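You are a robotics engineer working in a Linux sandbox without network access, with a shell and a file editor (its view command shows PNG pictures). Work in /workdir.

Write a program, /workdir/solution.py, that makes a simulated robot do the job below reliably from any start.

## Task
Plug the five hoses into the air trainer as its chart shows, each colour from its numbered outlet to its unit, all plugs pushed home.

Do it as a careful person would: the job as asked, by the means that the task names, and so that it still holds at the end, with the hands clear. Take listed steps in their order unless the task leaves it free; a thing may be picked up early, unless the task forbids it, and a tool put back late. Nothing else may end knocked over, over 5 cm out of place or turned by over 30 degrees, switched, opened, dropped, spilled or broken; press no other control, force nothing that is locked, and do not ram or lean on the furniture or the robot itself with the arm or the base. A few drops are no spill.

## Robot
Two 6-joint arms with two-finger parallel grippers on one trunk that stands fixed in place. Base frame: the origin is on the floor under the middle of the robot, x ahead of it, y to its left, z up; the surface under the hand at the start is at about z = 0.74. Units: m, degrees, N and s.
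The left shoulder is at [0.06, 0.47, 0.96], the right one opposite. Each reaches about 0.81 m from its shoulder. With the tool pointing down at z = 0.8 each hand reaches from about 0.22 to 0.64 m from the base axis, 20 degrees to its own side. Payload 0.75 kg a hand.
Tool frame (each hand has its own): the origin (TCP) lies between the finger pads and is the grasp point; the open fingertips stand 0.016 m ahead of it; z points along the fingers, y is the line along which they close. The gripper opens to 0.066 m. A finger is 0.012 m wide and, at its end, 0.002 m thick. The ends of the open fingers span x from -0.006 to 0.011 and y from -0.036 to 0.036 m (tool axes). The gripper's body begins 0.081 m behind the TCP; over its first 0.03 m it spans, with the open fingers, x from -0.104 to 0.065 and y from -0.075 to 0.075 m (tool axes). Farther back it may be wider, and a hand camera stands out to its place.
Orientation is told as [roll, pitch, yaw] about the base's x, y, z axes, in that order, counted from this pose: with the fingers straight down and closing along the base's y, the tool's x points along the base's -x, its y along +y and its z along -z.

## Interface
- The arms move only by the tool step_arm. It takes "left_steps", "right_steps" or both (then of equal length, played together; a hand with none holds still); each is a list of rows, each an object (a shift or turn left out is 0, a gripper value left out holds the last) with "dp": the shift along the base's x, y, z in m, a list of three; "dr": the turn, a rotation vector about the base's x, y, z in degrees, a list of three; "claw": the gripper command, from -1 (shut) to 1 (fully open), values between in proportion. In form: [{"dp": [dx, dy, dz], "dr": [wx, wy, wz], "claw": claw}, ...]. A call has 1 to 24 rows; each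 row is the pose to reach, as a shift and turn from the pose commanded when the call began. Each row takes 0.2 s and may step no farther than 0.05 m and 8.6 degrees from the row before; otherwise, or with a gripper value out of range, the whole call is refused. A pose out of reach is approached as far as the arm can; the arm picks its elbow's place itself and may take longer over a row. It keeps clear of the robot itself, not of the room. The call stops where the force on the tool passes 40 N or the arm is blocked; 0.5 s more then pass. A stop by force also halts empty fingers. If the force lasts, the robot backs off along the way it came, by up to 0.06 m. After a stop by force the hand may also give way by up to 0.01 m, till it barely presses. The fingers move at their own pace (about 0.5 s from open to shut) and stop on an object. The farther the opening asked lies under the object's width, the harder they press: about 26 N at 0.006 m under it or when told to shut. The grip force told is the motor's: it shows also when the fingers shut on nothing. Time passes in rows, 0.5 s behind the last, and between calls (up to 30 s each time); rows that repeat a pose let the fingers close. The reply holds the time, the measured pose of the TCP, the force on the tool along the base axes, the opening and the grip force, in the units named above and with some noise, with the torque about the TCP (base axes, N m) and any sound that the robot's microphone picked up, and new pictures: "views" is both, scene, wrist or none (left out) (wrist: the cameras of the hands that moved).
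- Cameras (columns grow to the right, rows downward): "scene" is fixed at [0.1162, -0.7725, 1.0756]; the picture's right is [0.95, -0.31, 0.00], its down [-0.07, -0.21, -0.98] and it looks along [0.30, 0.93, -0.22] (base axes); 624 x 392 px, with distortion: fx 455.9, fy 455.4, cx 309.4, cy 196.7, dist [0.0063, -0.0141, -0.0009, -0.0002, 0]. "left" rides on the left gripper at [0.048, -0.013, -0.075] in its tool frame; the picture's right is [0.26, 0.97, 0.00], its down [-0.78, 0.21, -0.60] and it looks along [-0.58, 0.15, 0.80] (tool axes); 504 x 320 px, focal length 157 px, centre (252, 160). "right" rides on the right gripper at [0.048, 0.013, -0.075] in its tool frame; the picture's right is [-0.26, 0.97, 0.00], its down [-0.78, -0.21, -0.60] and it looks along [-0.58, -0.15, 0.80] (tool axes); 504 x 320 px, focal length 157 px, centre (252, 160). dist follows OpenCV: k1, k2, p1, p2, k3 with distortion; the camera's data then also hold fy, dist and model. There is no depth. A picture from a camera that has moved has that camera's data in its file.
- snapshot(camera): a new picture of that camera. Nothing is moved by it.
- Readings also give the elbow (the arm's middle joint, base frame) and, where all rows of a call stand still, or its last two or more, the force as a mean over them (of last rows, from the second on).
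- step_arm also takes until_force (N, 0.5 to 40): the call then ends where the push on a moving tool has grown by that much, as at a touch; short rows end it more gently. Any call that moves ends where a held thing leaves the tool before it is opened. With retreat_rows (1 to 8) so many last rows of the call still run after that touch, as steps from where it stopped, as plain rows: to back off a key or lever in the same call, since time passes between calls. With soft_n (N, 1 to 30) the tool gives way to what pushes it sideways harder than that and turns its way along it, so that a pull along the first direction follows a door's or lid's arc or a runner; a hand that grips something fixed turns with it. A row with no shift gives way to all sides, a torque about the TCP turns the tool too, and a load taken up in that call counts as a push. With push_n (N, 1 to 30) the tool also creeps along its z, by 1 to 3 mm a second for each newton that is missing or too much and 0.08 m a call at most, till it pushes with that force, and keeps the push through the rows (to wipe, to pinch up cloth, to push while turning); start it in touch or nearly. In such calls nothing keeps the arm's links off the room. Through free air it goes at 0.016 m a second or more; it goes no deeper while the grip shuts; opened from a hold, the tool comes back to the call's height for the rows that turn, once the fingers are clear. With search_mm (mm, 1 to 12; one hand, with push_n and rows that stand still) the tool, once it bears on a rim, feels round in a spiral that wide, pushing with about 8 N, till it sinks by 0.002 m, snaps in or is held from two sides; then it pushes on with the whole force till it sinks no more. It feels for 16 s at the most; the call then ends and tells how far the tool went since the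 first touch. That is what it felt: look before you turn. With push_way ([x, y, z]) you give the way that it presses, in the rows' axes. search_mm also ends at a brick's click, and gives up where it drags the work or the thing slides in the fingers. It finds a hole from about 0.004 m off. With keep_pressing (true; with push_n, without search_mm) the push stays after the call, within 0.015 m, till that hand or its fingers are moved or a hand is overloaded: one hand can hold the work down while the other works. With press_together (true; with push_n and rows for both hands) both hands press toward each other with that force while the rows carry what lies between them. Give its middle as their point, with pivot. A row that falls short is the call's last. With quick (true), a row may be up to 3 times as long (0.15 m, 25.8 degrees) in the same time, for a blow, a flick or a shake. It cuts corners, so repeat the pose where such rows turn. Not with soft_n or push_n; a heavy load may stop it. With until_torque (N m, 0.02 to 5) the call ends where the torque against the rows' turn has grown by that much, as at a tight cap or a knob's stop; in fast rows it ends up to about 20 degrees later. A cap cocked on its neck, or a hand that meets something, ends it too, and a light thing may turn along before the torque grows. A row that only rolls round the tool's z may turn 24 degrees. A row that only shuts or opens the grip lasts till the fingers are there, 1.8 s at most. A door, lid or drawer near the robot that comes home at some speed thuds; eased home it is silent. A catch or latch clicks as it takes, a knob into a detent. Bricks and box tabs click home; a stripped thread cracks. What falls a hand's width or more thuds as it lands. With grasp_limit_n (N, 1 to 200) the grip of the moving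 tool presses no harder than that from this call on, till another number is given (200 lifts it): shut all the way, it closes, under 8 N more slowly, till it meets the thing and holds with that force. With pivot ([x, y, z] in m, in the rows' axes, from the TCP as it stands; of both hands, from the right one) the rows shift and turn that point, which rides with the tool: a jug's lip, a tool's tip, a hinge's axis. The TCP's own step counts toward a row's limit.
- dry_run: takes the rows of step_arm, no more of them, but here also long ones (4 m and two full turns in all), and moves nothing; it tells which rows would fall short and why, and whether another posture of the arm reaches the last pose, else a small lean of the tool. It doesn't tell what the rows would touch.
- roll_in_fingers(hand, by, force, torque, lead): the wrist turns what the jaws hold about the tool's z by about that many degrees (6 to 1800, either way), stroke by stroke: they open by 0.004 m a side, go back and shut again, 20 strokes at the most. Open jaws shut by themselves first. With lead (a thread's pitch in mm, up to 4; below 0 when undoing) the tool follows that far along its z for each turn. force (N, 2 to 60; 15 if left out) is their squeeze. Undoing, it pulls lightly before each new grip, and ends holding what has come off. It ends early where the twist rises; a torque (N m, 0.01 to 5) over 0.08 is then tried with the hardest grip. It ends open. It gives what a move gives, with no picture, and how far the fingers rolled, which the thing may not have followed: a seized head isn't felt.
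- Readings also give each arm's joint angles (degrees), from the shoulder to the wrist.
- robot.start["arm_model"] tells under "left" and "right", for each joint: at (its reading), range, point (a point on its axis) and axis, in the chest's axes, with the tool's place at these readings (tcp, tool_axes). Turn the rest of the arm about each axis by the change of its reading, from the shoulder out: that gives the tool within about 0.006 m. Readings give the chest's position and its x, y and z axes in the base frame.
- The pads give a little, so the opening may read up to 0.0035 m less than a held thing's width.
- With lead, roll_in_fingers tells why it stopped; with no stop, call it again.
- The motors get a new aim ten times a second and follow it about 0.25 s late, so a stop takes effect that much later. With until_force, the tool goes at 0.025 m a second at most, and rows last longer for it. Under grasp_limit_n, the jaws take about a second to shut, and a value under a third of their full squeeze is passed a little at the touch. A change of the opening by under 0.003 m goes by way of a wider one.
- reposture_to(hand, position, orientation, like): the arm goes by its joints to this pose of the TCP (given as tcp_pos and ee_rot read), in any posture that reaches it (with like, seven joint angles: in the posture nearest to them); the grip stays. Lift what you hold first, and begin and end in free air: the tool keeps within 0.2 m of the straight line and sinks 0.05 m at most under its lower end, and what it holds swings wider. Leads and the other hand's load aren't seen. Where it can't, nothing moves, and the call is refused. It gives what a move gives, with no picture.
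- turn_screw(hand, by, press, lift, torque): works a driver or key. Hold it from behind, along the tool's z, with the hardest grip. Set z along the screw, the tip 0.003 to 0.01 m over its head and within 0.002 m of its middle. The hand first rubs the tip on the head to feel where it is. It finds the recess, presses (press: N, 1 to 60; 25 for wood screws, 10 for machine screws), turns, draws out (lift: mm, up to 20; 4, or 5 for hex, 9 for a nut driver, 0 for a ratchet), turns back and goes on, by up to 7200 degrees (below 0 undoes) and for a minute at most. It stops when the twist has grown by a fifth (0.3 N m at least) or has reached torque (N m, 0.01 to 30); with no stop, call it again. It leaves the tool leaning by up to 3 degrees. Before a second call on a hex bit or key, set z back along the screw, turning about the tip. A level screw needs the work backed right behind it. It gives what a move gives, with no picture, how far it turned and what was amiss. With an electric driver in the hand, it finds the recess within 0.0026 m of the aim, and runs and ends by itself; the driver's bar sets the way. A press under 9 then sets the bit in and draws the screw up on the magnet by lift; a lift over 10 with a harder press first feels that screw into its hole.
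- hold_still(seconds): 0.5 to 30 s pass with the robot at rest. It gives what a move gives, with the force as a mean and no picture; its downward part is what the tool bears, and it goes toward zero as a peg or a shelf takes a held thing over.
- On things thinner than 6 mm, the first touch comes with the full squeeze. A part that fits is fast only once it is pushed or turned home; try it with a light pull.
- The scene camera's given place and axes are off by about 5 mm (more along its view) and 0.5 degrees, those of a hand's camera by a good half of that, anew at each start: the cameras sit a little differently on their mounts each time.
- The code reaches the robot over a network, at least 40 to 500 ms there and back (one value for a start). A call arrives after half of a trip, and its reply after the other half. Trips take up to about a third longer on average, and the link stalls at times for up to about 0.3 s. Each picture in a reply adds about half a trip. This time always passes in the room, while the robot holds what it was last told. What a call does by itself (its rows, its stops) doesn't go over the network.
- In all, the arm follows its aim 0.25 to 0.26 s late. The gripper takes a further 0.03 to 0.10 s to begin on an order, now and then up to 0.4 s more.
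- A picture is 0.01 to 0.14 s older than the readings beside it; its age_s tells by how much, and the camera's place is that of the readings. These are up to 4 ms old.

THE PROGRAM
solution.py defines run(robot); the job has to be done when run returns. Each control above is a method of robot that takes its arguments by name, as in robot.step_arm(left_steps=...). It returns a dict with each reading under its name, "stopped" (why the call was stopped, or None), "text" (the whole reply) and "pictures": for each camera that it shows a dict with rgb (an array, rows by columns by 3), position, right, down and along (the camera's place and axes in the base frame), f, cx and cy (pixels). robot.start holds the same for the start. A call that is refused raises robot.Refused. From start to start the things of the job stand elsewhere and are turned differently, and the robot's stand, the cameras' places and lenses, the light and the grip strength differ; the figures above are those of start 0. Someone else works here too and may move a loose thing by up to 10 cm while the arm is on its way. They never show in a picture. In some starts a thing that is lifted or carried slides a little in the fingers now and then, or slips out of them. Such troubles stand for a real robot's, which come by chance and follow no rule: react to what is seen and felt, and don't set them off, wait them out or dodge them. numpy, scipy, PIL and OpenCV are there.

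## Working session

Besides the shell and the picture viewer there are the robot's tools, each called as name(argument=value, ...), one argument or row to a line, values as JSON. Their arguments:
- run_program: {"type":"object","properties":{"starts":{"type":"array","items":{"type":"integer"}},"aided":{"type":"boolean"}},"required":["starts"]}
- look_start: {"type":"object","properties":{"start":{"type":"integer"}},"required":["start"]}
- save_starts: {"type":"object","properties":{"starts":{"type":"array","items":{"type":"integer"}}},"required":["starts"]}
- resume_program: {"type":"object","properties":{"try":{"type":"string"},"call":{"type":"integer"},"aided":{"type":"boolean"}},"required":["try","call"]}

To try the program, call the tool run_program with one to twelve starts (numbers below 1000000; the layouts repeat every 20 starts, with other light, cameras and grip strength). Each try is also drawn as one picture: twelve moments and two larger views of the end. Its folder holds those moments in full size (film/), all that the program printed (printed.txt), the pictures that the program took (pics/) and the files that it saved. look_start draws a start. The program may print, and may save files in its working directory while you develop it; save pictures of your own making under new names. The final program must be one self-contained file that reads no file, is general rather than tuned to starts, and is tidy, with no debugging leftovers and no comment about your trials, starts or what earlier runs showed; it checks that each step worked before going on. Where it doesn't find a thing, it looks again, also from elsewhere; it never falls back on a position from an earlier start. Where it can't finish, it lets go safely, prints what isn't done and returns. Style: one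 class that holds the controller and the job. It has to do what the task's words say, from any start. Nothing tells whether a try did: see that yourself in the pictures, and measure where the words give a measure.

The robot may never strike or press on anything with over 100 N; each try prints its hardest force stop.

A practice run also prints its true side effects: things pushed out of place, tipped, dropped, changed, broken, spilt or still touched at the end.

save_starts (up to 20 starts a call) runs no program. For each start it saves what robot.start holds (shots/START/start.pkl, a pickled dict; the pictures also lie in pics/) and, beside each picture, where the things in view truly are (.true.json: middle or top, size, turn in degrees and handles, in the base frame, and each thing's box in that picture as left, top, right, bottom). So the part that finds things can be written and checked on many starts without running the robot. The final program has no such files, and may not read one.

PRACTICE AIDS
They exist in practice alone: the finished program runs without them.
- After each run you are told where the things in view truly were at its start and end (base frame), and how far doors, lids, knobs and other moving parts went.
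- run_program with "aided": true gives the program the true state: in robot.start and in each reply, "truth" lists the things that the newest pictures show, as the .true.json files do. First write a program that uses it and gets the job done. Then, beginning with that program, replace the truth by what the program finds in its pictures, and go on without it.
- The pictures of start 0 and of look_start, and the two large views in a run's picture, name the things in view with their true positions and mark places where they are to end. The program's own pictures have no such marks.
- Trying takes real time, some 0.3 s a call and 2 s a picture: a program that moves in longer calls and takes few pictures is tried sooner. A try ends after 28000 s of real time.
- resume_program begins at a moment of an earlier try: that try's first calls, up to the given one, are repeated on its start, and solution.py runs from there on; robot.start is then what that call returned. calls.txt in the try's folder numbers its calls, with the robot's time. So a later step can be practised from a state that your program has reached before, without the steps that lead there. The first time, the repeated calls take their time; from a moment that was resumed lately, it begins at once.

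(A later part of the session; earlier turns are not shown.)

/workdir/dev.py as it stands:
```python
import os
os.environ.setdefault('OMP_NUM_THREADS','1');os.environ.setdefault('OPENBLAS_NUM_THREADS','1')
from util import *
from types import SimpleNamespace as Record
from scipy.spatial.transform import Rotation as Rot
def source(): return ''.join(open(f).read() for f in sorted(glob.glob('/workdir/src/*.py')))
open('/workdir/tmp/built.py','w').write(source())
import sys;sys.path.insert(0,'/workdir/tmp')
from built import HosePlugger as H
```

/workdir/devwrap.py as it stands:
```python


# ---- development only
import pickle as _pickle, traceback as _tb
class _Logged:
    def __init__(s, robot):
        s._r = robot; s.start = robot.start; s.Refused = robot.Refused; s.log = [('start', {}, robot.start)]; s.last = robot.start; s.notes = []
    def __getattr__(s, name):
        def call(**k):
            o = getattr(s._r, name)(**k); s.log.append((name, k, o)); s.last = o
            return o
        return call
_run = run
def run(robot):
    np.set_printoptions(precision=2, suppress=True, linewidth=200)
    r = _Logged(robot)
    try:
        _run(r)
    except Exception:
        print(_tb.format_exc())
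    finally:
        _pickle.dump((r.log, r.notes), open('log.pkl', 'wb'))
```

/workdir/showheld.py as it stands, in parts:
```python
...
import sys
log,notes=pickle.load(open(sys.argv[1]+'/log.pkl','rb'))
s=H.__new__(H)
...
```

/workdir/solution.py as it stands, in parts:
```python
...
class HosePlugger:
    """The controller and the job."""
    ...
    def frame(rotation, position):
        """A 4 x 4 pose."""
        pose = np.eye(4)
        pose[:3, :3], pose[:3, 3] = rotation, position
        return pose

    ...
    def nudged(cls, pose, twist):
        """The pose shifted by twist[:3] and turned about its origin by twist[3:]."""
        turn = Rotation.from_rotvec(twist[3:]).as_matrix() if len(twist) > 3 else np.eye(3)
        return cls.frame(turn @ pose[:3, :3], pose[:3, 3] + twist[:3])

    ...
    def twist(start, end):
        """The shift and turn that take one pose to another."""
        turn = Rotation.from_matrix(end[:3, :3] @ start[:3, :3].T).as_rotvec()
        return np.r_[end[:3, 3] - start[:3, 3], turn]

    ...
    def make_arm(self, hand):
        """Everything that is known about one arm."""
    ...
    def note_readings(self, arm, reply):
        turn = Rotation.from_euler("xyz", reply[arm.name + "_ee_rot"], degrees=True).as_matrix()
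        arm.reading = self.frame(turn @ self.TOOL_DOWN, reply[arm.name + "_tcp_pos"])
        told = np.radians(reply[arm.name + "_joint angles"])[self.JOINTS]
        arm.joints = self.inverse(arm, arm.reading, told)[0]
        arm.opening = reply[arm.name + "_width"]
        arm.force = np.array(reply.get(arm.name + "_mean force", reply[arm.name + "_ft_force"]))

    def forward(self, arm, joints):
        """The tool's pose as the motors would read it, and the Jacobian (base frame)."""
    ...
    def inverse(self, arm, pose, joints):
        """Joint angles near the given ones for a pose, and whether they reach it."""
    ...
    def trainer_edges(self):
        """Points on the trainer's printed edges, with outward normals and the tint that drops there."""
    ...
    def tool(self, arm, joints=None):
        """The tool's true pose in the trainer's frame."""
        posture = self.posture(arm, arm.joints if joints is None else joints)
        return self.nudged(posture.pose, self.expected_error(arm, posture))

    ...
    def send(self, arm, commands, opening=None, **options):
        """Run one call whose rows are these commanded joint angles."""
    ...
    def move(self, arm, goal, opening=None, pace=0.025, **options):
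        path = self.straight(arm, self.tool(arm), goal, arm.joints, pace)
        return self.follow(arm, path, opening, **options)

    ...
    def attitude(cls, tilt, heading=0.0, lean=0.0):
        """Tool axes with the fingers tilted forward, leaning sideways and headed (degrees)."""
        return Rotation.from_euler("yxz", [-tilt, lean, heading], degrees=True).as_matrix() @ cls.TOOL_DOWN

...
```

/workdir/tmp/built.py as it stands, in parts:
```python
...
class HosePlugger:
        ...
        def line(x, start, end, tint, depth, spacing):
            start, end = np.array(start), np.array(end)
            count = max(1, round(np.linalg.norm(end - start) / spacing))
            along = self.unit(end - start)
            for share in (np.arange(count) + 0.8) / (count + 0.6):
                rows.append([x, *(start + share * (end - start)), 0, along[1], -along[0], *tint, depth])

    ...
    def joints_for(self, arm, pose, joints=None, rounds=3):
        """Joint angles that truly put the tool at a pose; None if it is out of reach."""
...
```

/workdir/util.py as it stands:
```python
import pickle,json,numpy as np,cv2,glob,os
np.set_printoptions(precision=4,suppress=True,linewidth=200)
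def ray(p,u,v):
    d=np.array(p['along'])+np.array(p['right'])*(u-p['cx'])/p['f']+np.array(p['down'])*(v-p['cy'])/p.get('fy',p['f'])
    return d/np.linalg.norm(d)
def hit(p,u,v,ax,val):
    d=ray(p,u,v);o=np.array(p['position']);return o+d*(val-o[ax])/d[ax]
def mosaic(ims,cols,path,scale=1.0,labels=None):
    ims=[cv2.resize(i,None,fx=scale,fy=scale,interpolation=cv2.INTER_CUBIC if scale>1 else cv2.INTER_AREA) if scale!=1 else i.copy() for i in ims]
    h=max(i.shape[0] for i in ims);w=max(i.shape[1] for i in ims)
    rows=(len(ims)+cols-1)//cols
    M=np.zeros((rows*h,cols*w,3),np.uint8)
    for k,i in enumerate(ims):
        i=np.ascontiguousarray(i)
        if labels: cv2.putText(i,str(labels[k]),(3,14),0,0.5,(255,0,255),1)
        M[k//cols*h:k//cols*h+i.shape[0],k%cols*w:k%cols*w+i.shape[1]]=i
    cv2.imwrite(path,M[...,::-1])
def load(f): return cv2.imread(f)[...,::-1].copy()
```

View /workdir/tmp/m.png

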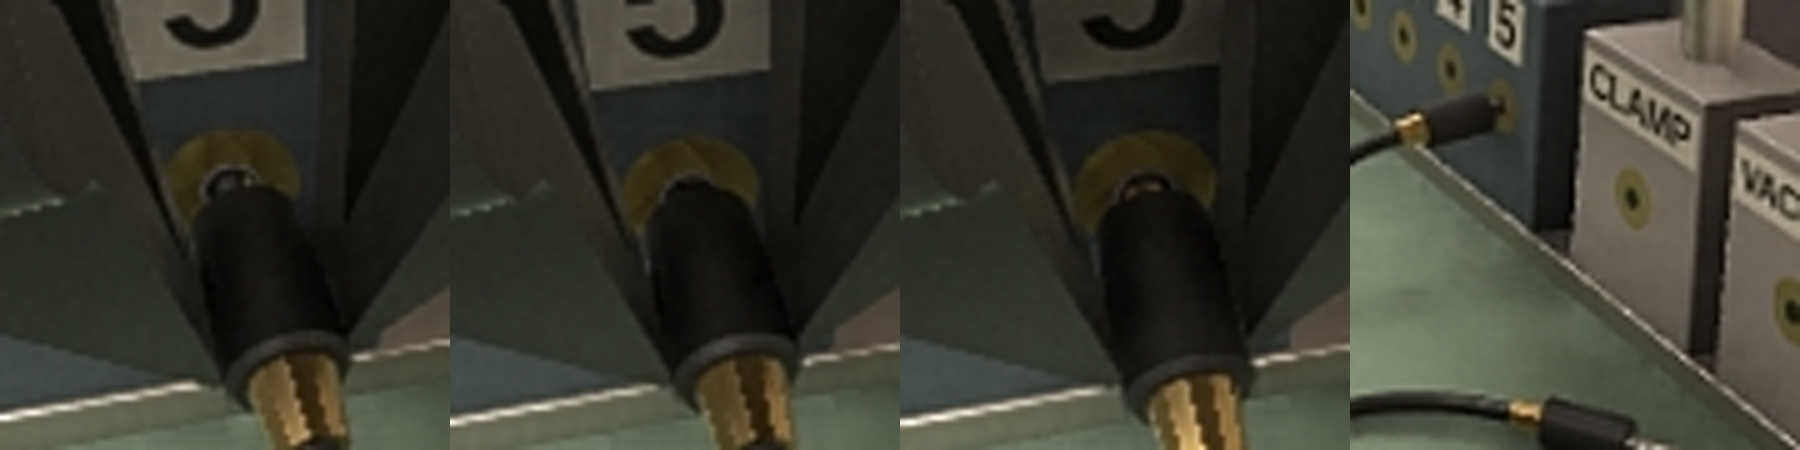

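```bash
cd /workdir; cat > exp2.py <<'EOF'


def run(robot):
    import pickle
    st=pickle.load(open('/workdir/shots/0/start.pkl','rb'))
    s=HosePlugger.__new__(HosePlugger);s.robot=Record(start=st);a=s.make_arm('right');s.robot=robot
    s.note_readings(a,robot.step_arm(right_steps=[{}]*3));a.lead=np.zeros(6);q0=a.joints;r=np.random.default_rng(0)
    for i in range(80):
        c=q0+r.uniform(-1,1,6)*np.radians([1,1.5,1,1,1,2])
        o=s.send(a,[c]*5);robot.notes.append((c,a.joints,s.forward(a,a.joints)[1],o['right_ft_force'],o.get('right_mean force'),o['right_ft_torque']))
EOF
cat src/*.py exp2.py devwrap.py > solution.py
```

```text
(no output)
```

resume_program(
  try="007_start0",
  call=20,
)

```text
start 0: the program ran to its end; ended at 155 s after 81 calls; force stops 0; side effects: black hose a is still touched; picture: runs/009_start0/film.png
truly, at the start (base frame, m): green trainer hose middle [0.365, 0.045, 0.744]; green hose plug middle [0.411, 0.148, 0.747], turned -59.0 degrees; green hose plug middle [0.438, 0.102, 0.747], turned -59.0 degrees; yellow trainer hose middle [0.297, -0.129, 0.744]; yellow hose plug middle [0.373, -0.046, 0.747], turned -78.0 degrees; yellow hose plug middle [0.385, -0.098, 0.747], turned -78.0 degrees; red trainer hose middle [0.33, 0.221, 0.744]; red hose plug middle [0.398, 0.311, 0.747], turned -72.0 degrees; red hose plug middle [0.414, 0.26, 0.747], turned -72.0 degrees; blue trainer hose middle [0.347, -0.023, 0.746]; blue hose plug middle [0.444, 0.02, 0.747], turned -77.0 degrees; blue hose plug middle [0.456, -0.034, 0.747], turned -78.0 degrees; black trainer hose middle [0.343, -0.271, 0.744]; black hose plug middle [0.444, -0.22, 0.747], turned -98.0 degrees; black hose plug middle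 [0.436, -0.273, 0.747], turned -98.0 degrees; caddy end piece middle [0.435, 0.413, 0.83], turned -90.0 degrees
truly, at the end (base frame, m): green trainer hose middle [0.365, 0.045, 0.744]; green hose plug middle [0.411, 0.148, 0.747], turned -59.0 degrees; green hose plug middle [0.438, 0.102, 0.747], turned -59.0 degrees; yellow trainer hose middle [0.297, -0.129, 0.744]; yellow hose plug middle [0.373, -0.046, 0.747], turned -78.0 degrees; yellow hose plug middle [0.385, -0.098, 0.747], turned -78.0 degrees; red trainer hose middle [0.33, 0.221, 0.744]; red hose plug middle [0.398, 0.311, 0.747], turned -72.0 degrees; red hose plug middle [0.414, 0.26, 0.747], turned -72.0 degrees; blue trainer hose middle [0.347, -0.023, 0.746]; blue hose plug middle [0.444, 0.02, 0.747], turned -77.0 degrees; blue hose plug middle [0.456, -0.034, 0.747], turned -78.0 degrees; black trainer hose middle [0.351, -0.27, 0.758]; black hose plug middle [0.451, -0.224, 0.793], turned -98.0 degrees; black hose plug middle [0.445, -0.276, 0.748], turned -101.0 degrees; caddy end piece middle [0.435, 0.413, 0.83], turned -90.0 degrees
```

```bash
cd /workdir; cat > stiff.py <<'EOF'
from dev import *
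log,N=pickle.load(open(glob.glob('runs/009*')[0]+'/log.pkl','rb'))
C=np.array([n[0] for n in N]);Q=np.array([n[1] for n in N])
T=np.array([-n[2].T@np.r_[n[4] or n[3],n[5]] for n in N])
X=C-Q
print('lead sd',np.degrees(X.std(0)),'range',np.degrees(X.min(0)),np.degrees(X.max(0)))
print('tau sd',T.std(0),T.min(0),T.max(0))
print(np.linalg.lstsq(np.c_[X,np.ones(len(X))],T,rcond=None)[0].T.round(1))
import matplotlib
matplotlib.use('Agg');import matplotlib.pyplot as P
f,ax=P.subplots(2,6,figsize=(18,6))
for j in range(6):
    ax[0,j].plot(np.degrees(X[:,j]),T[:,j],'.');ax[1,j].plot(np.degrees(C[1:,j]-Q[:-1,j]),np.degrees(X[1:,j]),'.')
P.tight_layout();P.savefig('tmp/m.png',dpi=80)
EOF
python stiff.py
```

```text
lead sd [0.1568 0.6255 0.2975 0.2539 0.1848 0.319 ] range [-0.1492 -0.1943 -0.2157 -0.7951 -0.4066 -0.8195] [0.5763 1.624  0.8821 0.5273 0.3234 0.8418]
tau sd [0.1359 0.5093 0.6373 0.0609 0.3336 0.0319] [-0.2459 -1.2111 -1.2011 -0.1363 -0.6153 -0.0664] [0.333  0.6199 0.9112 0.1104 0.6954 0.0656]
[[ 20.2   3.6 -16.6  -1.5  -5.   -4.7  -0.1]
 [ -5.4  38.4  43.8   3.5  16.6  -3.9  -1. ]
 [-17.4  -8.5 110.8   6.1  40.4  -4.9  -0.3]
 [  2.9   1.    8.9   4.5   1.4   2.6  -0.1]
 [ -8.9 -14.   53.6   0.7  25.7  -1.1   0. ]
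 [  0.2   0.3   0.7   3.1  -1.5   2.9  -0. ]]Traceback (most recent call last):
  File "/workdir/stiff.py", line 9, in <module>
    import matplotlib
ModuleNotFoundError: No module named 'matplotlib'
```

```bash
cd /workdir; cat > exp2.py <<'EOF'


def run(robot):
    s=HosePlugger.__new__(HosePlugger);s.robot=robot;s.random=np.random.default_rng(0);s.edges=s.trainer_edges()
    s.base=s.frame(np.eye(3),[-0.5,0.053,-0.74])
    a=s.make_arm('right');a.lead=np.zeros(6);r=s.random
    P=lambda p,*a: s.frame(s.attitude(*a),p)
    for pos,att in (([-0.07,-0.11,0.03],(30,0,20)),([-0.15,-0.13,0.03],(-25,0,-20))):
        s.move(a,P([pos[0],pos[1],0.1],*att),opening=0);s.move(a,P(pos,*att))
        s.move(a,P([pos[0],pos[1],0.0],*att),pace=0.005)
        for i in range(30):
            f=r.uniform(5,22);F=np.r_[r.uniform(-.4,.4,2)*f,-f,0,0,0];J=s.forward(a,a.joints)[1]
            c=a.joints+J.T@F/[65,130,130,50,50,10];c0=a.joints+a.lead
            o=s.send(a,[c0+(c-c0)*u for u in (.3,.6,1,1,1,1,1)]);T,J=s.forward(a,a.joints);robot.notes.append((c,a.joints,J,o['right_ft_force'],o.get('right_mean force'),o['right_ft_torque'],T,F,o['stopped']))
        s.send(a,[a.joints+a.lead*u for u in (.6,.3,0)]);s.move(a,P([pos[0],pos[1],0.1],*att))
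EOF
cat src/*.py exp2.py devwrap.py > solution.py
```

```text
(no output)
```

run_program(
  starts=[0],
  aided=true,
)

```text
start 0: the program ran to its end; ended at 4 s after 2 calls; force stops 0; side effects: none; picture: runs/010_start0/film.png
truly, at the start (base frame, m): green trainer hose middle [0.365, 0.045, 0.744]; green hose plug middle [0.411, 0.148, 0.747], turned -59.0 degrees; green hose plug middle [0.438, 0.102, 0.747], turned -59.0 degrees; yellow trainer hose middle [0.297, -0.129, 0.744]; yellow hose plug middle [0.373, -0.046, 0.747], turned -78.0 degrees; yellow hose plug middle [0.385, -0.098, 0.747], turned -78.0 degrees; red trainer hose middle [0.33, 0.221, 0.744]; red hose plug middle [0.398, 0.311, 0.747], turned -72.0 degrees; red hose plug middle [0.414, 0.26, 0.747], turned -72.0 degrees; blue trainer hose middle [0.347, -0.023, 0.746]; blue hose plug middle [0.444, 0.02, 0.747], turned -77.0 degrees; blue hose plug middle [0.456, -0.034, 0.747], turned -78.0 degrees; black trainer hose middle [0.343, -0.271, 0.744]; black hose plug middle [0.444, -0.22, 0.747], turned -98.0 degrees; black hose plug middle [0.436, -0.273, 0.747], turned -98.0 degrees; caddy end piece middle [0.435, 0.413, 0.83], turned -90.0 degrees
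truly, at the end (base frame, m): green trainer hose middle [0.365, 0.045, 0.744]; green hose plug middle [0.411, 0.148, 0.747], turned -59.0 degrees; green hose plug middle [0.438, 0.102, 0.747], turned -59.0 degrees; yellow trainer hose middle [0.297, -0.129, 0.744]; yellow hose plug middle [0.373, -0.046, 0.747], turned -78.0 degrees; yellow hose plug middle [0.385, -0.098, 0.747], turned -78.0 degrees; red trainer hose middle [0.33, 0.221, 0.744]; red hose plug middle [0.398, 0.311, 0.747], turned -72.0 degrees; red hose plug middle [0.414, 0.26, 0.747], turned -72.0 degrees; blue trainer hose middle [0.347, -0.023, 0.746]; blue hose plug middle [0.444, 0.02, 0.747], turned -77.0 degrees; blue hose plug middle [0.456, -0.034, 0.747], turned -78.0 degrees; black trainer hose middle [0.343, -0.271, 0.744]; black hose plug middle [0.444, -0.22, 0.747], turned -98.0 degrees; black hose plug middle [0.436, -0.273, 0.747], turned -98.0 degrees; caddy end piece middle [0.435, 0.413, 0.83], turned -90.0 degrees
Traceback (most recent call last):
  File "solution.py", line 553, in run
    _run(r)
    ~~~~^^^
  File "solution.py", line 530, in run
    s.move(a,P([pos[0],pos[1],0.0],*att),pace=0.005)
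    ~~~~~~^^^^^^^^^^^^^^^^^^^^^^^^^^^^^^^^^^^^^^^^^^
  File "solution.py", line 457, in move
    return self.follow(arm, path, opening, **options)
           ~~~~~~~~~~~^^^^^^^^^^^^^^^^^^^^^^^^^^^^^^^
  File "solution.py", line 429, in follow
    for joints in path:
                  ^^^^
TypeError: 'NoneType' object is not iterable
```

```bash
cd /workdir; cat > stiff.py <<'EOF'
from dev import *
np.set_printoptions(precision=2)
log,N=pickle.load(open(glob.glob('runs/010*')[0]+'/log.pkl','rb'))
N=[n for n in N if not n[8]]
X=np.array([n[0]-n[1] for n in N])
T=np.array([-n[2].T@np.r_[n[4] or n[3],np.cross(n[6][:3,2]*0.017,n[4] or n[3])] for n in N])
for j in range(6): 
    p=np.polyfit(X[:,j],T[:,j],1);print(j,p,np.corrcoef(X[:,j],T[:,j])[0,1],np.std(T[:,j]-np.polyval(p,X[:,j])))
for n in N[::3]: print(n[7][:3],-np.array(n[4]),n[5],n[6][:3,3]*1000,np.degrees(n[0]-n[1]))
EOF
python stiff.py
```

```text
Traceback (most recent call last):
  File "/workdir/stiff.py", line 8, in <module>
    p=np.polyfit(X[:,j],T[:,j],1);print(j,p,np.corrcoef(X[:,j],T[:,j])[0,1],np.std(T[:,j]-np.polyval(p,X[:,j])))
                 ~^^^^^
IndexError: too many indices for array: array is 1-dimensional, but 2 were indexed
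```

```bash
cd /workdir; cat > reach.py <<'EOF'
from dev import *
np.set_printoptions(precision=1)
st=pickle.load(open('shots/0/start.pkl','rb'))
s=H.__new__(H);s.robot=Record(start=st);a=s.make_arm('right');s.base=np.eye(4)
print(np.degrees(a.limits).T, a.points.round(3).tolist(),a.axes.round(2).tolist(),np.degrees(a.home_joints))
def f(x,y,z,t,h,l):
    q=s.joints_for(a,s.frame(s.attitude(t,h,l),[x,y,z]),rounds=1);return q
for name,z,xs in (('socket',0.80,(0.48,0.53)),('table',0.76,(0.33,0.40,0.46,0.51))):
  for x in xs:
    print(name,x)
    for t,l in ((0,0),(10,0),(20,0),(30,0),(40,0),(20,10),(20,20),(20,-10)):
        r=[f(x,y,z,t,0,l) for y in np.arange(-0.40,0.16,0.04)]
        print('  t%3d l%3d '%(t,l),' '.join('   -   ' if q is None else '%3d/%3d'%(np.degrees(q[2]),np.degrees(q[4])) for q in r))
print(' '*11,' '.join('%7.2f'%y for y in np.arange(-0.40,0.16,0.04)))
EOF
python reach.py
```

```text
[[-175. -104.    2. -175. -105. -175.]
 [ 175.   70.  178.  175.  126.  175.]] [[0.06, -0.47, 0.912], [0.06, -0.47, 0.96], [0.131, -0.383, 1.244], [0.257, -0.227, 1.244], [0.32, -0.15, 1.244], [0.319, -0.151, 1.139]] [[0.0, 0.0, 1.0], [-0.78, 0.63, 0.0], [-0.78, 0.63, 0.0], [0.63, 0.78, -0.0], [-0.78, 0.63, 0.0], [-0.01, -0.01, -1.0]] [50.9 10.4 79.7  0.  90.9 50.6]
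socket 0.48
  t  0 l  0  101/ 49  99/ 50  95/ 52  91/ 54  86/ 56  79/ 59  71/ 63  61/ 68  48/ 75  23/ 87    -       -       -       -       -   
  t 10 l  0  110/ 35 108/ 36 104/ 38 100/ 40  95/ 43  88/ 47  81/ 51  72/ 56  61/ 61  45/ 69    -       -       -       -       -   
  t 20 l  0  118/ 20 116/ 22 112/ 25 108/ 28 103/ 31  96/ 35  89/ 40  81/ 45  70/ 50  58/ 57  39/ 67    -       -       -       -   
  t 30 l  0  125/  7 123/ 11 119/ 15 115/ 19 110/ 23 103/ 27  96/ 32  88/ 37  78/ 42  66/ 49  51/ 56    -       -       -       -   
  t 40 l  0  131/ 14 129/ 15 125/ 18 121/ 20 115/ 23 109/ 26 101/ 30  93/ 34  84/ 39  73/ 44  59/ 50  39/ 59    -       -       -   
  t 20 l 10  119/ 19 118/ 18 115/ 19 112/ 20 107/ 22 102/ 25  95/ 29  88/ 33  79/ 37  68/ 43  55/ 50  34/ 61    -       -       -   
  t 20 l 20  120/ 24 119/ 21 117/ 19 115/ 17 111/ 17 106/ 17 101/ 19  94/ 22  86/ 25  77/ 30  66/ 36  52/ 43    -       -       -   
  t 20 l-10  116/ 27 113/ 30 109/ 34 104/ 38  98/ 42  91/ 46  82/ 51  72/ 57  60/ 63  43/ 72    -       -       -       -       -   
socket 0.53
  t  0 l  0   87/ 56  85/ 57  81/ 59  77/ 61  71/ 64  63/ 67  53/ 72  39/ 79    -       -       -       -       -       -       -   
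  t 10 l  0   97/ 41  95/ 42  91/ 44  87/ 46  82/ 49  75/ 53  66/ 57  56/ 63  41/ 71    -       -       -       -       -       -   
  t 20 l  0  106/ 26 104/ 27 100/ 30  96/ 33  91/ 36  84/ 40  77/ 45  67/ 50  55/ 56  38/ 65    -       -       -       -       -   
  t 30 l  0  114/ 11 112/ 14 108/ 17 104/ 21  99/ 25  92/ 30  85/ 34  76/ 40  66/ 46  52/ 53  29/ 64    -       -       -       -   
  t 40 l  0  120/  9 118/ 12 115/ 14 110/ 18 105/ 21  99/ 25  92/ 30  83/ 34  73/ 39  61/ 45  44/ 53    -       -       -       -   
  t 20 l 10  107/ 24 106/ 24 103/ 24 100/ 26  95/ 28  90/ 30  83/ 34  75/ 38  65/ 43  53/ 50  33/ 60    -       -       -       -   
  t 20 l 20  108/ 28 107/ 26 105/ 24 103/ 23  99/ 23  94/ 23  89/ 25  82/ 28  73/ 32  63/ 37  50/ 43    -       -       -       -   
  t 20 l-10  104/ 31 101/ 34  97/ 38  92/ 42  86/ 46  78/ 50  69/ 56  58/ 62  42/ 70    -       -       -       -       -       -   
table 0.33
  t  0 l  0  136/ 26 133/ 27 129/ 29 125/ 32 119/ 35 113/ 38 105/ 42  97/ 46  88/ 51  77/ 56  64/ 63  46/ 72    -       -       -   
  t 10 l  0  143/ 12 140/ 15 136/ 18 131/ 21 125/ 25 118/ 29 111/ 33 103/ 38  93/ 43  83/ 48  70/ 55  55/ 63    -       -       -   
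  t 20 l  0  149/  7 146/  9 142/ 12 136/ 16 130/ 20 123/ 24 115/ 28 107/ 33  98/ 38  87/ 44  76/ 50  61/ 57  40/ 68    -       -   
  t 30 l  0  155/ 22 151/ 21 146/ 21 141/ 22 134/ 23 127/ 26 119/ 29 111/ 33 101/ 37  91/ 42  79/ 48  65/ 54  47/ 63    -       -   
  t 40 l  0     -       -    150/ 35 144/ 34 137/ 33 130/ 34 122/ 36 113/ 38 104/ 41  93/ 45  82/ 49  68/ 55  50/ 62    -       -   
  t 20 l 10  151/ -9 149/ -6 145/ -4 141/  4 135/  7 129/ 11 122/ 15 114/ 19 105/ 24  96/ 29  85/ 35  73/ 41  58/ 49  35/ 61    -   
  t 20 l 20  152/ 20 151/ 18 148/ 15 144/ 12 139/ -8 134/ -5 127/ -3 120/  6 112/ 10 103/ 15  94/ 20  83/ 26  70/ 33  54/ 41    -   
  t 20 l-10  147/ 17 143/ 20 137/ 24 131/ 28 124/ 32 117/ 36 109/ 41 100/ 46  89/ 52  78/ 58  64/ 65  45/ 74    -       -       -   
table 0.4
  t  0 l  0  121/ 34 118/ 35 115/ 37 111/ 39 105/ 42  99/ 45  92/ 48  83/ 53  73/ 58  61/ 64  44/ 73    -       -       -       -   
  t 10 l  0  128/ 20 126/ 21 122/ 24 118/ 27 113/ 30 106/ 34  99/ 38  91/ 43  81/ 48  70/ 54  55/ 61  33/ 73    -       -       -   
  t 20 l  0  136/  6 133/ 10 129/ 13 124/ 17 119/ 21 112/ 26 105/ 30  97/ 35  87/ 40  77/ 46  63/ 53  46/ 62    -       -       -   
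  t 30 l  0  142/ 14 139/ 14 135/ 15 130/ 18 124/ 20 117/ 24 110/ 28 102/ 32  92/ 37  82/ 42  69/ 48  53/ 56    -       -       -   
  t 40 l  0     -    143/ 30 139/ 29 134/ 28 128/ 29 121/ 30 113/ 32 105/ 35  96/ 38  85/ 42  73/ 47  58/ 54    -       -       -   
  t 20 l 10  137/  6 135/  4 132/  3 128/  5 123/  9 118/ 13 111/ 17 103/ 22  95/ 27  85/ 32  74/ 38  61/ 46  41/ 55    -       -   
  t 20 l 20  137/ 18 136/ 15 134/ 12 131/  8 127/ -5 122/  3 116/  4 109/  8 102/ 13  93/ 18  83/ 23  72/ 30  57/ 38    -       -   
  t 20 l-10  133/ 18 130/ 21 125/ 25 120/ 29 114/ 33 106/ 38  98/ 43  89/ 48  79/ 54  66/ 60  50/ 69    -       -       -       -   
table 0.46
  t  0 l  0  107/ 41 104/ 42 101/ 44  97/ 46  92/ 49  85/ 52  77/ 56  68/ 60  56/ 66  39/ 75    -       -       -       -       -   
  t 10 l  0  115/ 26 113/ 28 109/ 30 105/ 33 100/ 36  94/ 39  86/ 44  78/ 48  67/ 54  54/ 61  32/ 72    -       -       -       -   
  t 20 l  0  123/ 12 120/ 14 117/ 17 112/ 21 107/ 25 101/ 29  94/ 34  85/ 39  75/ 44  63/ 51  47/ 59    -       -       -       -   
  t 30 l  0  129/  7 127/ 10 123/ 12 119/ 16 113/ 19 107/ 23 100/ 28  91/ 33  82/ 38  71/ 44  57/ 51    -       -       -       -   
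  t 40 l  0  135/ 23 132/ 23 128/ 23 124/ 23 118/ 24 112/ 26 104/ 29  96/ 33  87/ 37  76/ 41  63/ 47  45/ 55    -       -       -   
  t 20 l 10  124/ 11 122/ 10 120/ 10 116/ 12 112/ 14 106/ 18 100/ 22  92/ 26  84/ 31  73/ 37  61/ 44  43/ 53    -       -       -   
  t 20 l 20  124/ 19 123/ 16 122/ 13 119/ 11 115/ 10 110/ 10 105/ 11  98/ 14  90/ 18  81/ 23  71/ 29  58/ 36  38/ 46    -       -   
  t 20 l-10  121/ 20 118/ 24 113/ 28 108/ 32 102/ 36  95/ 41  87/ 46  77/ 51  66/ 58  51/ 66    -       -       -       -       -   
table 0.51
  t  0 l  0   93/ 48  91/ 49  88/ 51  83/ 53  78/ 56  71/ 59  62/ 64  50/ 69  32/ 79    -       -       -       -       -       -   
  t 10 l  0  103/ 33 100/ 34  97/ 36  93/ 39  88/ 42  81/ 45  73/ 50  63/ 55  51/ 62    -       -       -       -       -       -   
  t 20 l  0  111/ 18 109/ 20 106/ 22 101/ 25  96/ 29  90/ 33  82/ 38  73/ 43  62/ 49  47/ 57    -       -       -       -       -   
  t 30 l  0  118/  5 116/  9 113/ 12 108/ 16 103/ 20  97/ 25  89/ 30  81/ 35  71/ 41  58/ 47  40/ 57    -       -       -       -   
  t 40 l  0  124/ 16 122/ 17 118/ 18 114/ 19 109/ 21 102/ 24  95/ 28  87/ 32  77/ 36  65/ 42  50/ 49    -       -       -       -   
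  t 20 l 10  112/ 17 111/ 16 108/ 16 105/ 18 100/ 20  95/ 23  88/ 27  81/ 31  71/ 36  60/ 43  44/ 51    -       -       -       -   
  t 20 l 20  112/ 22 112/ 20 110/ 17 107/ 16 104/ 15  99/ 16  94/ 18  87/ 21  79/ 25  69/ 30  57/ 36  39/ 45    -       -       -   
  t 20 l-10  109/ 24 106/ 28 102/ 31  97/ 35  91/ 40  84/ 44  75/ 50  64/ 56  51/ 63    -       -       -       -       -       -   
              -0.40   -0.36   -0.32   -0.28   -0.24   -0.20   -0.16   -0.12   -0.08   -0.04   -0.00    0.04    0.08    0.12    0.16
```

```bash
cd /workdir; sed -i 's/(30,0,20))/(20,0,0))/; s/(-25,0,-20)/(-20,0,10)/' exp2.py; cat src/*.py exp2.py devwrap.py > solution.py; sed -i 's/010/011/' stiff.py
```

```text
(no output)
```

run_program(
  starts=[0],
  aided=true,
)

```text
start 0: the program ran to its end; ended at 130 s after 70 calls; force stops 22, the hardest at 54 N; side effects: none; picture: runs/011_start0/film.png
truly, at the start (base frame, m): green trainer hose middle [0.365, 0.045, 0.744]; green hose plug middle [0.411, 0.148, 0.747], turned -59.0 degrees; green hose plug middle [0.438, 0.102, 0.747], turned -59.0 degrees; yellow trainer hose middle [0.297, -0.129, 0.744]; yellow hose plug middle [0.373, -0.046, 0.747], turned -78.0 degrees; yellow hose plug middle [0.385, -0.098, 0.747], turned -78.0 degrees; red trainer hose middle [0.33, 0.221, 0.744]; red hose plug middle [0.398, 0.311, 0.747], turned -72.0 degrees; red hose plug middle [0.414, 0.26, 0.747], turned -72.0 degrees; blue trainer hose middle [0.347, -0.023, 0.746]; blue hose plug middle [0.444, 0.02, 0.747], turned -77.0 degrees; blue hose plug middle [0.456, -0.034, 0.747], turned -78.0 degrees; black trainer hose middle [0.343, -0.271, 0.744]; black hose plug middle [0.444, -0.22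, 0.747], turned -98.0 degrees; black hose plug middle [0.436, -0.273, 0.747], turned -98.0 degrees; caddy end piece middle [0.435, 0.413, 0.83], turned -90.0 degrees
truly, at the end (base frame, m): green trainer hose middle [0.365, 0.045, 0.744]; green hose plug middle [0.411, 0.148, 0.747], turned -59.0 degrees; green hose plug middle [0.438, 0.102, 0.747], turned -59.0 degrees; yellow trainer hose middle [0.297, -0.129, 0.744]; yellow hose plug middle [0.373, -0.046, 0.747], turned -78.0 degrees; yellow hose plug middle [0.385, -0.098, 0.747], turned -78.0 degrees; red trainer hose middle [0.33, 0.221, 0.744]; red hose plug middle [0.398, 0.311, 0.747], turned -72.0 degrees; red hose plug middle [0.414, 0.26, 0.747], turned -72.0 degrees; blue trainer hose middle [0.347, -0.023, 0.746]; blue hose plug middle [0.444, 0.02, 0.747], turned -77.0 degrees; blue hose plug middle [0.456, -0.034, 0.747], turned -78.0 degrees; black trainer hose middle [0.343, -0.271, 0.744]; black hose plug middle [0.444, -0.22, 0.747], turned -98.0 degrees; black hose plug middle [0.436, -0.273, 0.747], turned -98.0 degrees; caddy end piece middle [0.435, 0.413, 0.83], turned -90.0 degrees
```

```bash
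cd /workdir; python stiff.py
```

```text
0 [73.84  0.02] 0.9857756531229726 0.22298187148296106
1 [248.47   0.85] 0.9788666611116879 0.7633871872320247
2 [306.52   0.05] 0.9767124258356074 0.8186282432882179
3 [85.45  0.  ] 0.9310537916707718 0.3979387667551731
4 [131.9    0.13] 0.9866354419315562 0.3219683043127219
5 [-0.07  0.  ] -0.4742622913324058 0.0007992221709319611
[ -2.92  -5.81 -15.83] [-14.22 -17.29 -27.74] [0.24, -0.07, -0.14] [ 430.2 -161.1  758.4] [-1.08  3.93  2.61  1.18  1.99 -1.49]
[ 2.32  0.26 -7.99] [  2.86   0.57 -16.53] [-0.11, 0.15, -0.03] [ 430.  -160.4  758.8] [-0.55  1.52  0.46  0.3   0.26 -0.12]
[ -1.44   6.15 -15.46] [  0.75   8.9  -34.95] [-0.32, 0.15, -0.07] [ 429.9 -160.   758.7] [ 2.37  2.94  1.05  1.17 -0.6   0.18]
[  4.13   4.6  -13.26] [  8.01   8.46 -26.37] [-0.11, 0.13, 0.02] [ 429.9 -160.7  758.8] [ 0.46  2.28  0.31  0.13 -0.6   0.67]
[ 1.71  1.48 -6.43] [  3.16   2.34 -12.11] [-0.13, 0.09, 0.02] [ 429.8 -160.1  758.8] [-0.03  1.11  0.24  0.54  0.06 -0.42]
[ -2.86  -3.89 -11.88] [ -7.2   -8.2  -22.63] [0.23, -0.06, 0.01] [ 429.2 -161.2  758.7] [-0.51  2.89  2.16  0.84  1.17 -0.35]
[ 0.7   2.32 -6.79] [  1.88   3.2  -16.78] [-0.15, 0.11, -0.06] [ 429.3 -160.3  758.7] [ 0.51  1.23  0.38  0.46 -0.33 -0.29]
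[  0.32   3.08 -13.46] [  1.44   3.83 -24.53] [0.03, -0.01, 0.01] [ 429.2 -160.   758.6] [ 0.95  2.56  1.15  0.35 -0.3   0.28]
[ -0.65   4.88 -14.16] [ -1.16   5.01 -28.94] [-0.11, 0.16, 0.1] [ 346.7 -186.   757.1] [ 1.34  2.27  0.6   0.1  -0.97 -0.09]
[  0.18   6.14 -17.89] [  1.81   8.35 -34.85] [-0.2, 0.18, 0.11] [ 346.8 -185.7  756.9] [ 1.44  2.86  0.55 -0.11 -1.31  0.03]
[ -2.81  -3.01 -14.56] [ -6.16  -5.14 -29.24] [0.08, -0.05, 0.01] [ 346.6 -186.9  756.6] [ 0.01  2.94  1.58 -1.12  0.05  0.01]
[  4.21  -4.28 -15.1 ] [  5.93  -2.61 -30.45] [0.09, 0.26, 0.02] [ 347.1 -187.3  756.6] [-2.08  2.47  0.94 -1.59 -1.46 -0.12]
[ -2.91   2.61 -16.09] [ -5.64   1.49 -33.34] [-0.08, 0.12, 0.11] [ 347.  -186.5  757. ] [ 1.37  2.89  1.29 -0.38 -0.41  0.09]
[ -1.89   2.98 -10.25] [ -2.2    4.53 -24.62] [-0.06, 0.02, 0.04] [ 346.9 -186.1  757.3] [ 1.21  1.82  0.69  0.04 -0.45 -0.01]
```

```bash
cd /workdir; cat > exp2.py <<'EOF'


def run(robot):
    import pickle
    st=pickle.load(open('/workdir/shots/0/start.pkl','rb'))
    s=HosePlugger.__new__(HosePlugger);s.robot=Record(start=st);a=s.make_arm('right');s.robot=robot
    s.base=s.frame(np.eye(3),[-0.5,0.053,-0.74]);B=s.base[:3,3];K=np.array([70,250,300,85,130,15.])
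    def plugs(c='black'): return [(((B+t['centre'])*1000).round(1).tolist(),t['yaw'],t['tilt']) for t in robot.last.get('truth',[]) if t['name']==c+' hose plug'][:1]
    cmd=a.reading.copy()
    for n,k,o in pickle.load(open('/workdir/runs/007_start0/log.pkl','rb'))[0][:28]:
        if 'right_steps' in k: r=k['right_steps'][-1];cmd=s.nudged(cmd,np.r_[r['dp'],np.radians(r['dr'])])
    s.note_readings(a,robot.step_arm(right_steps=[{}]*3));a.lead=s.inverse(a,cmd,a.joints)[0]-a.joints;print(np.degrees(a.lead))
    T0=s.nudged(s.tool(a),np.array([0.003,0.001,-0.001]))
    def step(x,F):
        q=s.joints_for(a,s.nudged(T0,np.array([x,0,0])));J=s.forward(a,q)[1]
        f=np.array([F,0,0]);w=np.r_[f,np.cross(T0[:3,2]*0.013,f)]
        d=q-a.joints
        c=q+J.T@w/K+s.STICTION*np.clip(d/0.001,-1,1);c0=a.joints+a.lead
        o=s.send(a,[c0+(c-c0)*u for u in (.4,.7,1,1,1)],views='wrist')
        print(x,F,s.twist(T0,s.tool(a))*[1e3,1e3,1e3,57,57,57],o.get('right_mean force'),plugs(),[l for l in o['text'].split('\n') if not l.startswith(('t:','right','left','chest'))])
    for x in (-0.001,0.002,0.005,0.008,0.011): step(x,0)
    for F in (3,6,9,12,15,18,9,0): step(min(0.014,s.twist(T0,s.tool(a))[0]+0.002),F)
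    for F in (-2,-4,-6,-8,-10,-12): step(s.twist(T0,s.tool(a))[0]-0.001,F)
EOF
cat src/*.py exp2.py devwrap.py > solution.py
```

```text
(no output)
```

resume_program(
  try="007_start0",
  call=27,
  aided=true,
)

```text
start 0: the program ran to its end; ended at 63 s after 20 calls; force stops 0; side effects: black hose a is still touched; picture: runs/012_start0/film.png
truly, at the start (base frame, m): green trainer hose middle [0.365, 0.045, 0.744]; green hose plug middle [0.411, 0.148, 0.747], turned -59.0 degrees; green hose plug middle [0.438, 0.102, 0.747], turned -59.0 degrees; yellow trainer hose middle [0.297, -0.129, 0.744]; yellow hose plug middle [0.373, -0.046, 0.747], turned -78.0 degrees; yellow hose plug middle [0.385, -0.098, 0.747], turned -78.0 degrees; red trainer hose middle [0.33, 0.221, 0.744]; red hose plug middle [0.398, 0.311, 0.747], turned -72.0 degrees; red hose plug middle [0.414, 0.26, 0.747], turned -72.0 degrees; blue trainer hose middle [0.347, -0.023, 0.746]; blue hose plug middle [0.444, 0.02, 0.747], turned -77.0 degrees; blue hose plug middle [0.456, -0.034, 0.747], turned -78.0 degrees; black trainer hose middle [0.343, -0.271, 0.744]; black hose plug middle [0.444, -0.22, 0.747], turned -98.0 degrees; black hose plug middle [0.436, -0.273, 0.747], turned -98.0 degrees; caddy end piece middle [0.435, 0.413, 0.83], turned -90.0 degrees
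truly, at the end (base frame, m): green trainer hose middle [0.365, 0.045, 0.744]; green hose plug middle [0.411, 0.148, 0.747], turned -59.0 degrees; green hose plug middle [0.438, 0.102, 0.747], turned -59.0 degrees; yellow trainer hose middle [0.297, -0.129, 0.744]; yellow hose plug middle [0.373, -0.046, 0.747], turned -78.0 degrees; yellow hose plug middle [0.385, -0.098, 0.747], turned -78.0 degrees; red trainer hose middle [0.33, 0.221, 0.744]; red hose plug middle [0.398, 0.311, 0.747], turned -72.0 degrees; red hose plug middle [0.414, 0.26, 0.747], turned -72.0 degrees; blue trainer hose middle [0.347, -0.023, 0.746]; blue hose plug middle [0.444, 0.02, 0.747], turned -77.0 degrees; blue hose plug middle [0.456, -0.034, 0.747], turned -78.0 degrees; black trainer hose middle [0.29, -0.198, 0.754]; black hose plug middle [0.365, -0.118, 0.78], turned -86.0 degrees; black hose plug middle [0.396, -0.209, 0.748], turned -102.0 degrees; caddy end piece middle [0.435, 0.413, 0.83], turned -90.0 degrees
[ 0.11  0.69 -1.06  0.38  1.06 -0.26]
-0.001 0 [-3.3  -1.7  -3.3  -0.09  0.1   0.16] [0.56, 0.62, 1.2] [([-31.0, -74.0, 44.0], -89.0, 91)] []
0.002 0 [-2.4  -4.5  -6.3  -0.45  0.42  0.23] [-2.21, -2.83, 1.03] [([-30.0, -77.0, 41.0], -89.0, 91)] []
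0.005 0 [ 0.8  -4.4  -6.3  -0.45  0.32  0.23] [-3.35, -2.76, 0.67] [([-27.0, -77.0, 41.0], -89.0, 91)] []
0.008 0 [ 3.3  -4.4  -6.7  -0.45  0.32  0.33] [-3.02, -2.6, 0.65] [([-25.0, -77.0, 41.0], -89.0, 91)] []
0.011 0 [ 4.3  -3.2  -7.9  -0.53  0.63  0.29] [-6.07, -3.37, 1.47] [([-24.0, -75.0, 40.0], -89.0, 91)] []
0.006299695118995639 3 [ 4.4  -3.   -5.5  -0.17  0.31 -0.07] [0.92, 3.86, -3.53] [([-24.0, -75.0, 42.0], -89.0, 91)] []
0.006399966077165085 6 [ 4.4  -3.1  -5.1  -0.27  0.21 -0.1 ] [-3.01, 2.0, -3.8] [([-24.0, -75.0, 42.0], -89.0, 91)] []
0.006399252272386245 9 [ 4.4  -3.4  -4.9  -0.08  0.3  -0.03] [-4.92, 2.32, -3.86] [([-24.0, -75.0, 43.0], -89.0, 91)] []
0.006399663517330565 12 [ 4.6  -3.5  -4.7   0.02  0.3  -0.  ] [-7.91, 2.81, -3.44] [([-24.0, -75.0, 43.0], -89.0, 91)] []
0.00659991893960876 15 [ 4.7  -3.7  -4.8  -0.08  0.3  -0.03] [-14.24, -0.46, -0.62] [([-24.0, -75.0, 43.0], -89.0, 91)] []
0.006699719013354087 18 [ 4.8  -3.9  -4.6  -0.08  0.3  -0.03] [-16.52, 1.34, -1.85] [([-24.0, -75.0, 43.0], -89.0, 91)] []
0.006799660794238825 9 [ 4.6  -3.6  -4.7  -0.08  0.3  -0.03] [-10.48, -1.43, 1.77] [([-24.0, -75.0, 43.0], -89.0, 91)] []
0.006599873004897392 0 [ 2.9  -2.6  -4.5  -0.45  0.32  0.13] [-0.52, -0.55, -0.7] [([-25.0, -75.0, 43.0], -89.0, 91)] []
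0.0018997050577883598 -2 [-6.8  -0.8  -6.5  -0.53  0.53  0.29] [3.61, 3.48, -2.36] [([-35.0, -73.0, 41.0], -88.0, 91)] []
-0.007800186652351936 -4 [-20.5    3.1   -7.9   -0.63   0.63   1.06] [3.3, 3.6, -2.2] [([-49.0, -69.0, 39.0], -88.0, 90)] []
-0.0215000254793406 -6 [-35.3    3.3   -7.7   -0.52   0.92   1.29] [3.09, 3.5, -2.55] [([-63.0, -69.0, 40.0], -87.0, 90)] []
-0.03630018825733433 -8 [-57.3    8.1   -8.    -0.63   0.72   2.05] [3.13, 3.51, -2.19] [([-85.0, -64.0, 39.0], -86.0, 91)] []
-0.05830014578446213 -10 [-80.5    6.6   -8.3   -0.99   1.03   2.22] [2.88, 3.13, -2.13] [([-108.0, -66.0, 39.0], -86.0, 90)] []
-0.08150042263133234 -12 [-107.2     8.2    -7.7    -0.9     1.13    2.35] [2.52, 3.75, -2.2] [([-135.0, -65.0, 40.0], -86.0, 90)] []
```

```bash
cd /workdir; head -8 runs/012*/printed.txt
```

```text
[ 0.11  0.69 -1.06  0.38  1.06 -0.26]
-0.001 0 [-3.3  -1.7  -3.3  -0.09  0.1   0.16] [0.56, 0.62, 1.2] [([-31.0, -74.0, 44.0], -89.0, 91)] []
0.002 0 [-2.4  -4.5  -6.3  -0.45  0.42  0.23] [-2.21, -2.83, 1.03] [([-30.0, -77.0, 41.0], -89.0, 91)] []
0.005 0 [ 0.8  -4.4  -6.3  -0.45  0.32  0.23] [-3.35, -2.76, 0.67] [([-27.0, -77.0, 41.0], -89.0, 91)] []
0.008 0 [ 3.3  -4.4  -6.7  -0.45  0.32  0.33] [-3.02, -2.6, 0.65] [([-25.0, -77.0, 41.0], -89.0, 91)] []
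0.011 0 [ 4.3  -3.2  -7.9  -0.53  0.63  0.29] [-6.07, -3.37, 1.47] [([-24.0, -75.0, 40.0], -89.0, 91)] []
0.006299695118995639 3 [ 4.4  -3.   -5.5  -0.17  0.31 -0.07] [0.92, 3.86, -3.53] [([-24.0, -75.0, 42.0], -89.0, 91)] []
0.006399966077165085 6 [ 4.4  -3.1  -5.1  -0.27  0.21 -0.1 ] [-3.01, 2.0, -3.8] [([-24.0, -75.0, 42.0], -89.0, 91)] []
```

```bash
cd /workdir; cat >> util.py <<'EOF'
def scatter(x,y,w=450,h=330,title='',lim=None):
    im=np.full((h,w,3),255,np.uint8);x=np.asarray(x);y=np.asarray(y)
    x0,x1,y0,y1=lim or (x.min(),x.max(),y.min(),y.max())
    f=lambda a,b:(int(10+(a-x0)/(x1-x0+1e-12)*(w-20)),int(h-10-(b-y0)/(y1-y0+1e-12)*(h-35)))
    cv2.line(im,f(0,y0),f(0,y1),(190,190,190));cv2.line(im,f(x0,0),f(x1,0),(190,190,190))
    for a,b in zip(x,y): cv2.circle(im,f(a,b),2,(0,0,200),-1)
    cv2.putText(im,'%s x %.2f..%.2f y %.2f..%.2f'%(title,x0,x1,y0,y1),(3,14),0,0.45,(0,0,0));return im
EOF
cat > stiff.py <<'EOF'
from dev import *
log,N=pickle.load(open(glob.glob('runs/009*')[0]+'/log.pkl','rb'))
C=np.degrees([n[0] for n in N]);Q=np.degrees([n[1] for n in N])
mosaic([scatter(C[1:,j]-Q[:-1,j],(C-Q)[1:,j],title=str(j)) for j in range(6)],3,'tmp/m.png')
EOF
python stiff.py
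```

```text
(no output)
```

View /workdir/tmp/m.png

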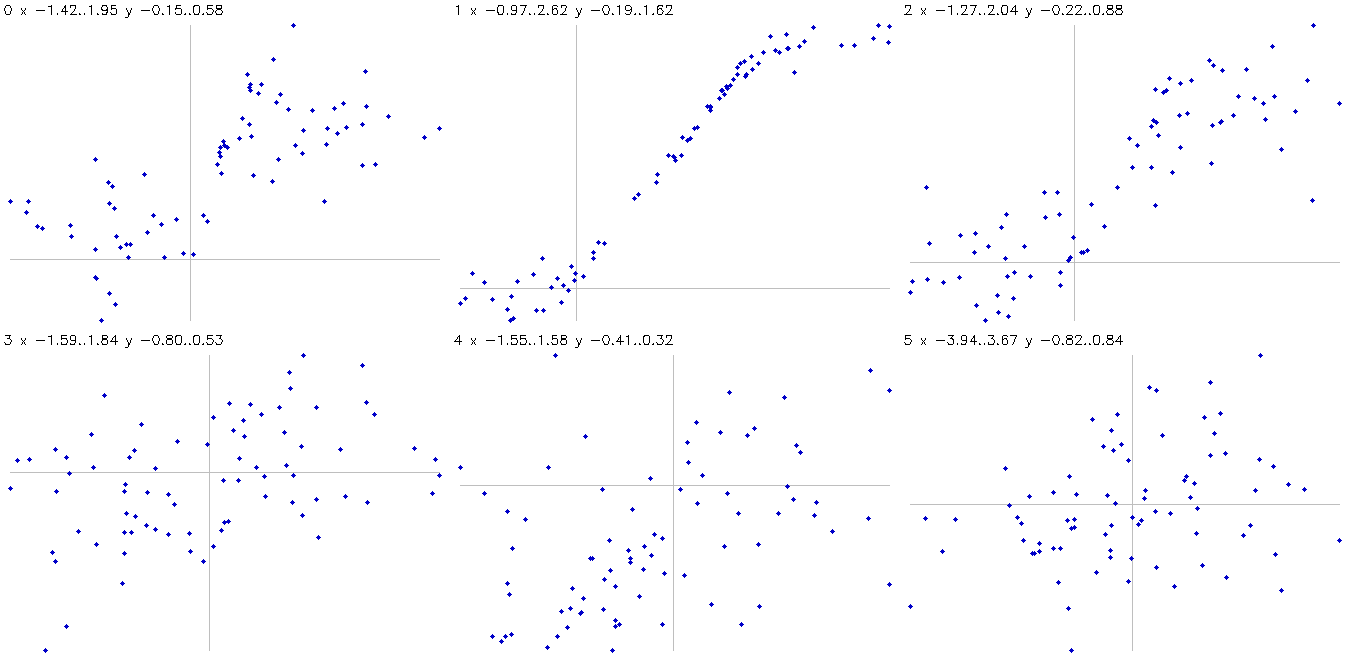

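```bash
cd /workdir; cat > stiff.py <<'EOF'
from dev import *
from scipy.optimize import least_squares
np.set_printoptions(precision=2)
log,N=pickle.load(open(glob.glob('runs/009*')[0]+'/log.pkl','rb'))
C=np.degrees([n[0] for n in N]);Q=np.degrees([n[1] for n in N]);J=N[0][2]
U=C[1:]-Q[:-1];L=(C-Q)[1:]
def res(p): return L-(p[:6]+np.clip(U-p[:6],-p[6:],p[6:]))
W=np.eye(6)
for it in range(3):
    p=least_squares(lambda p:(res(p)@W).ravel(),np.r_[L.mean(0),.15,.75,.3,.1,.1,.1]).x
    r=res(p);W=np.linalg.cholesky(np.linalg.inv(np.cov(r.T)))
print(p,r.std(0));print(np.corrcoef(r.T))
c=np.radians(r)@J.T*[1e3,1e3,1e3,57.3,57.3,57.3];print('cart',c.std(0));print(np.corrcoef(c.T))
print('autocorr',[round(np.corrcoef(c[1:,j],c[:-1,j])[0,1],2) for j in range(6)])
d=np.radians(C[1:]-C[:-1])@J.T*[1e3,1e3,1e3,57.3,57.3,57.3];print(d.std(0));print(np.linalg.lstsq(d,c,rcond=None)[0].T*d.std(0))
print(np.array([o['right_joint angles'] for n,k,o in log[2:12]]));print(Q[:10])
EOF
python stiff.py
```

```text
[ 0.21  0.74  0.29 -0.04 -0.12 -0.    0.15  0.75  0.29  0.07  0.1   0.1 ] [0.08 0.07 0.13 0.23 0.16 0.31]
[[ 1.   -0.04  0.24 -0.67  0.06  0.63]
 [-0.04  1.   -0.31 -0.04  0.13  0.02]
 [ 0.24 -0.31  1.   -0.34 -0.57  0.36]
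 [-0.67 -0.04 -0.34  1.    0.23 -0.83]
 [ 0.06  0.13 -0.57  0.23  1.   -0.16]
 [ 0.63  0.02  0.36 -0.83 -0.16  1.  ]]
cart [0.64 0.54 0.65 0.12 0.13 0.17]
[[ 1.    0.3   0.6   0.35 -0.43  0.06]
 [ 0.3   1.    0.48  0.38 -0.51  0.28]
 [ 0.6   0.48  1.    0.3  -0.43  0.08]
 [ 0.35  0.38  0.3   1.   -0.22 -0.17]
 [-0.43 -0.51 -0.43 -0.22  1.   -0.07]
 [ 0.06  0.28  0.08 -0.17 -0.07  1.  ]]
autocorr [np.float64(0.13), np.float64(0.04), np.float64(0.15), np.float64(-0.03), np.float64(0.1), np.float64(-0.04)]
[ 6.69  8.32 10.95  1.53  1.36  1.71]
[[ 0.09  0.21 -0.35 -0.15 -0.21 -0.13]
 [ 0.01 -0.05 -0.55 -0.06 -0.64  0.02]
 [ 0.18  0.18 -0.31 -0.17 -0.18 -0.02]
 [-0.02  0.05 -0.06 -0.01 -0.05 -0.04]
 [-0.   -0.01  0.06  0.03  0.09  0.02]
 [ 0.07  0.03 -0.06 -0.02  0.    0.03]]
[[ 39.9  26.4   0.  106.6 -25.9  34.2  73.7]
 [ 39.9  26.4   0.  106.9 -24.3  34.5  70.3]
 [ 40.3  25.4   0.  107.5 -25.7  34.6  72.4]
 [ 39.3  25.4   0.  106.6 -25.5  34.4  72.1]
 [ 39.9  25.5   0.  107.9 -24.3  34.4  72.7]
 [ 40.   25.4   0.  106.9 -24.7  33.9  71.6]
 [ 39.9  26.5   0.  107.8 -25.1  34.2  71. ]
 [ 39.9  26.3   0.  107.3 -23.9  33.7  72. ]
 [ 39.2  26.3   0.  107.8 -25.6  34.5  70.7]
 [ 39.3  25.8   0.  107.5 -24.6  33.5  70.3]]
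[[ 39.94  26.35 106.65 -26.04  34.25  73.8 ]
 [ 39.9   26.34 106.93 -24.19  34.47  70.22]
 [ 40.3   25.38 107.53 -25.78  34.53  72.41]
 [ 39.3   25.41 106.55 -25.43  34.48  72.06]
 [ 39.92  25.43 108.   -24.37  34.36  72.78]
 [ 39.98  25.43 106.93 -24.77  33.86  71.62]
 [ 39.91  26.43 107.85 -25.16  34.16  71.08]
 [ 39.86  26.25 107.42 -24.    33.65  72.11]
 [ 39.16  26.32 107.84 -25.52  34.45  70.64]
 [ 39.29  25.78 107.55 -24.58  33.53  70.33]]
```

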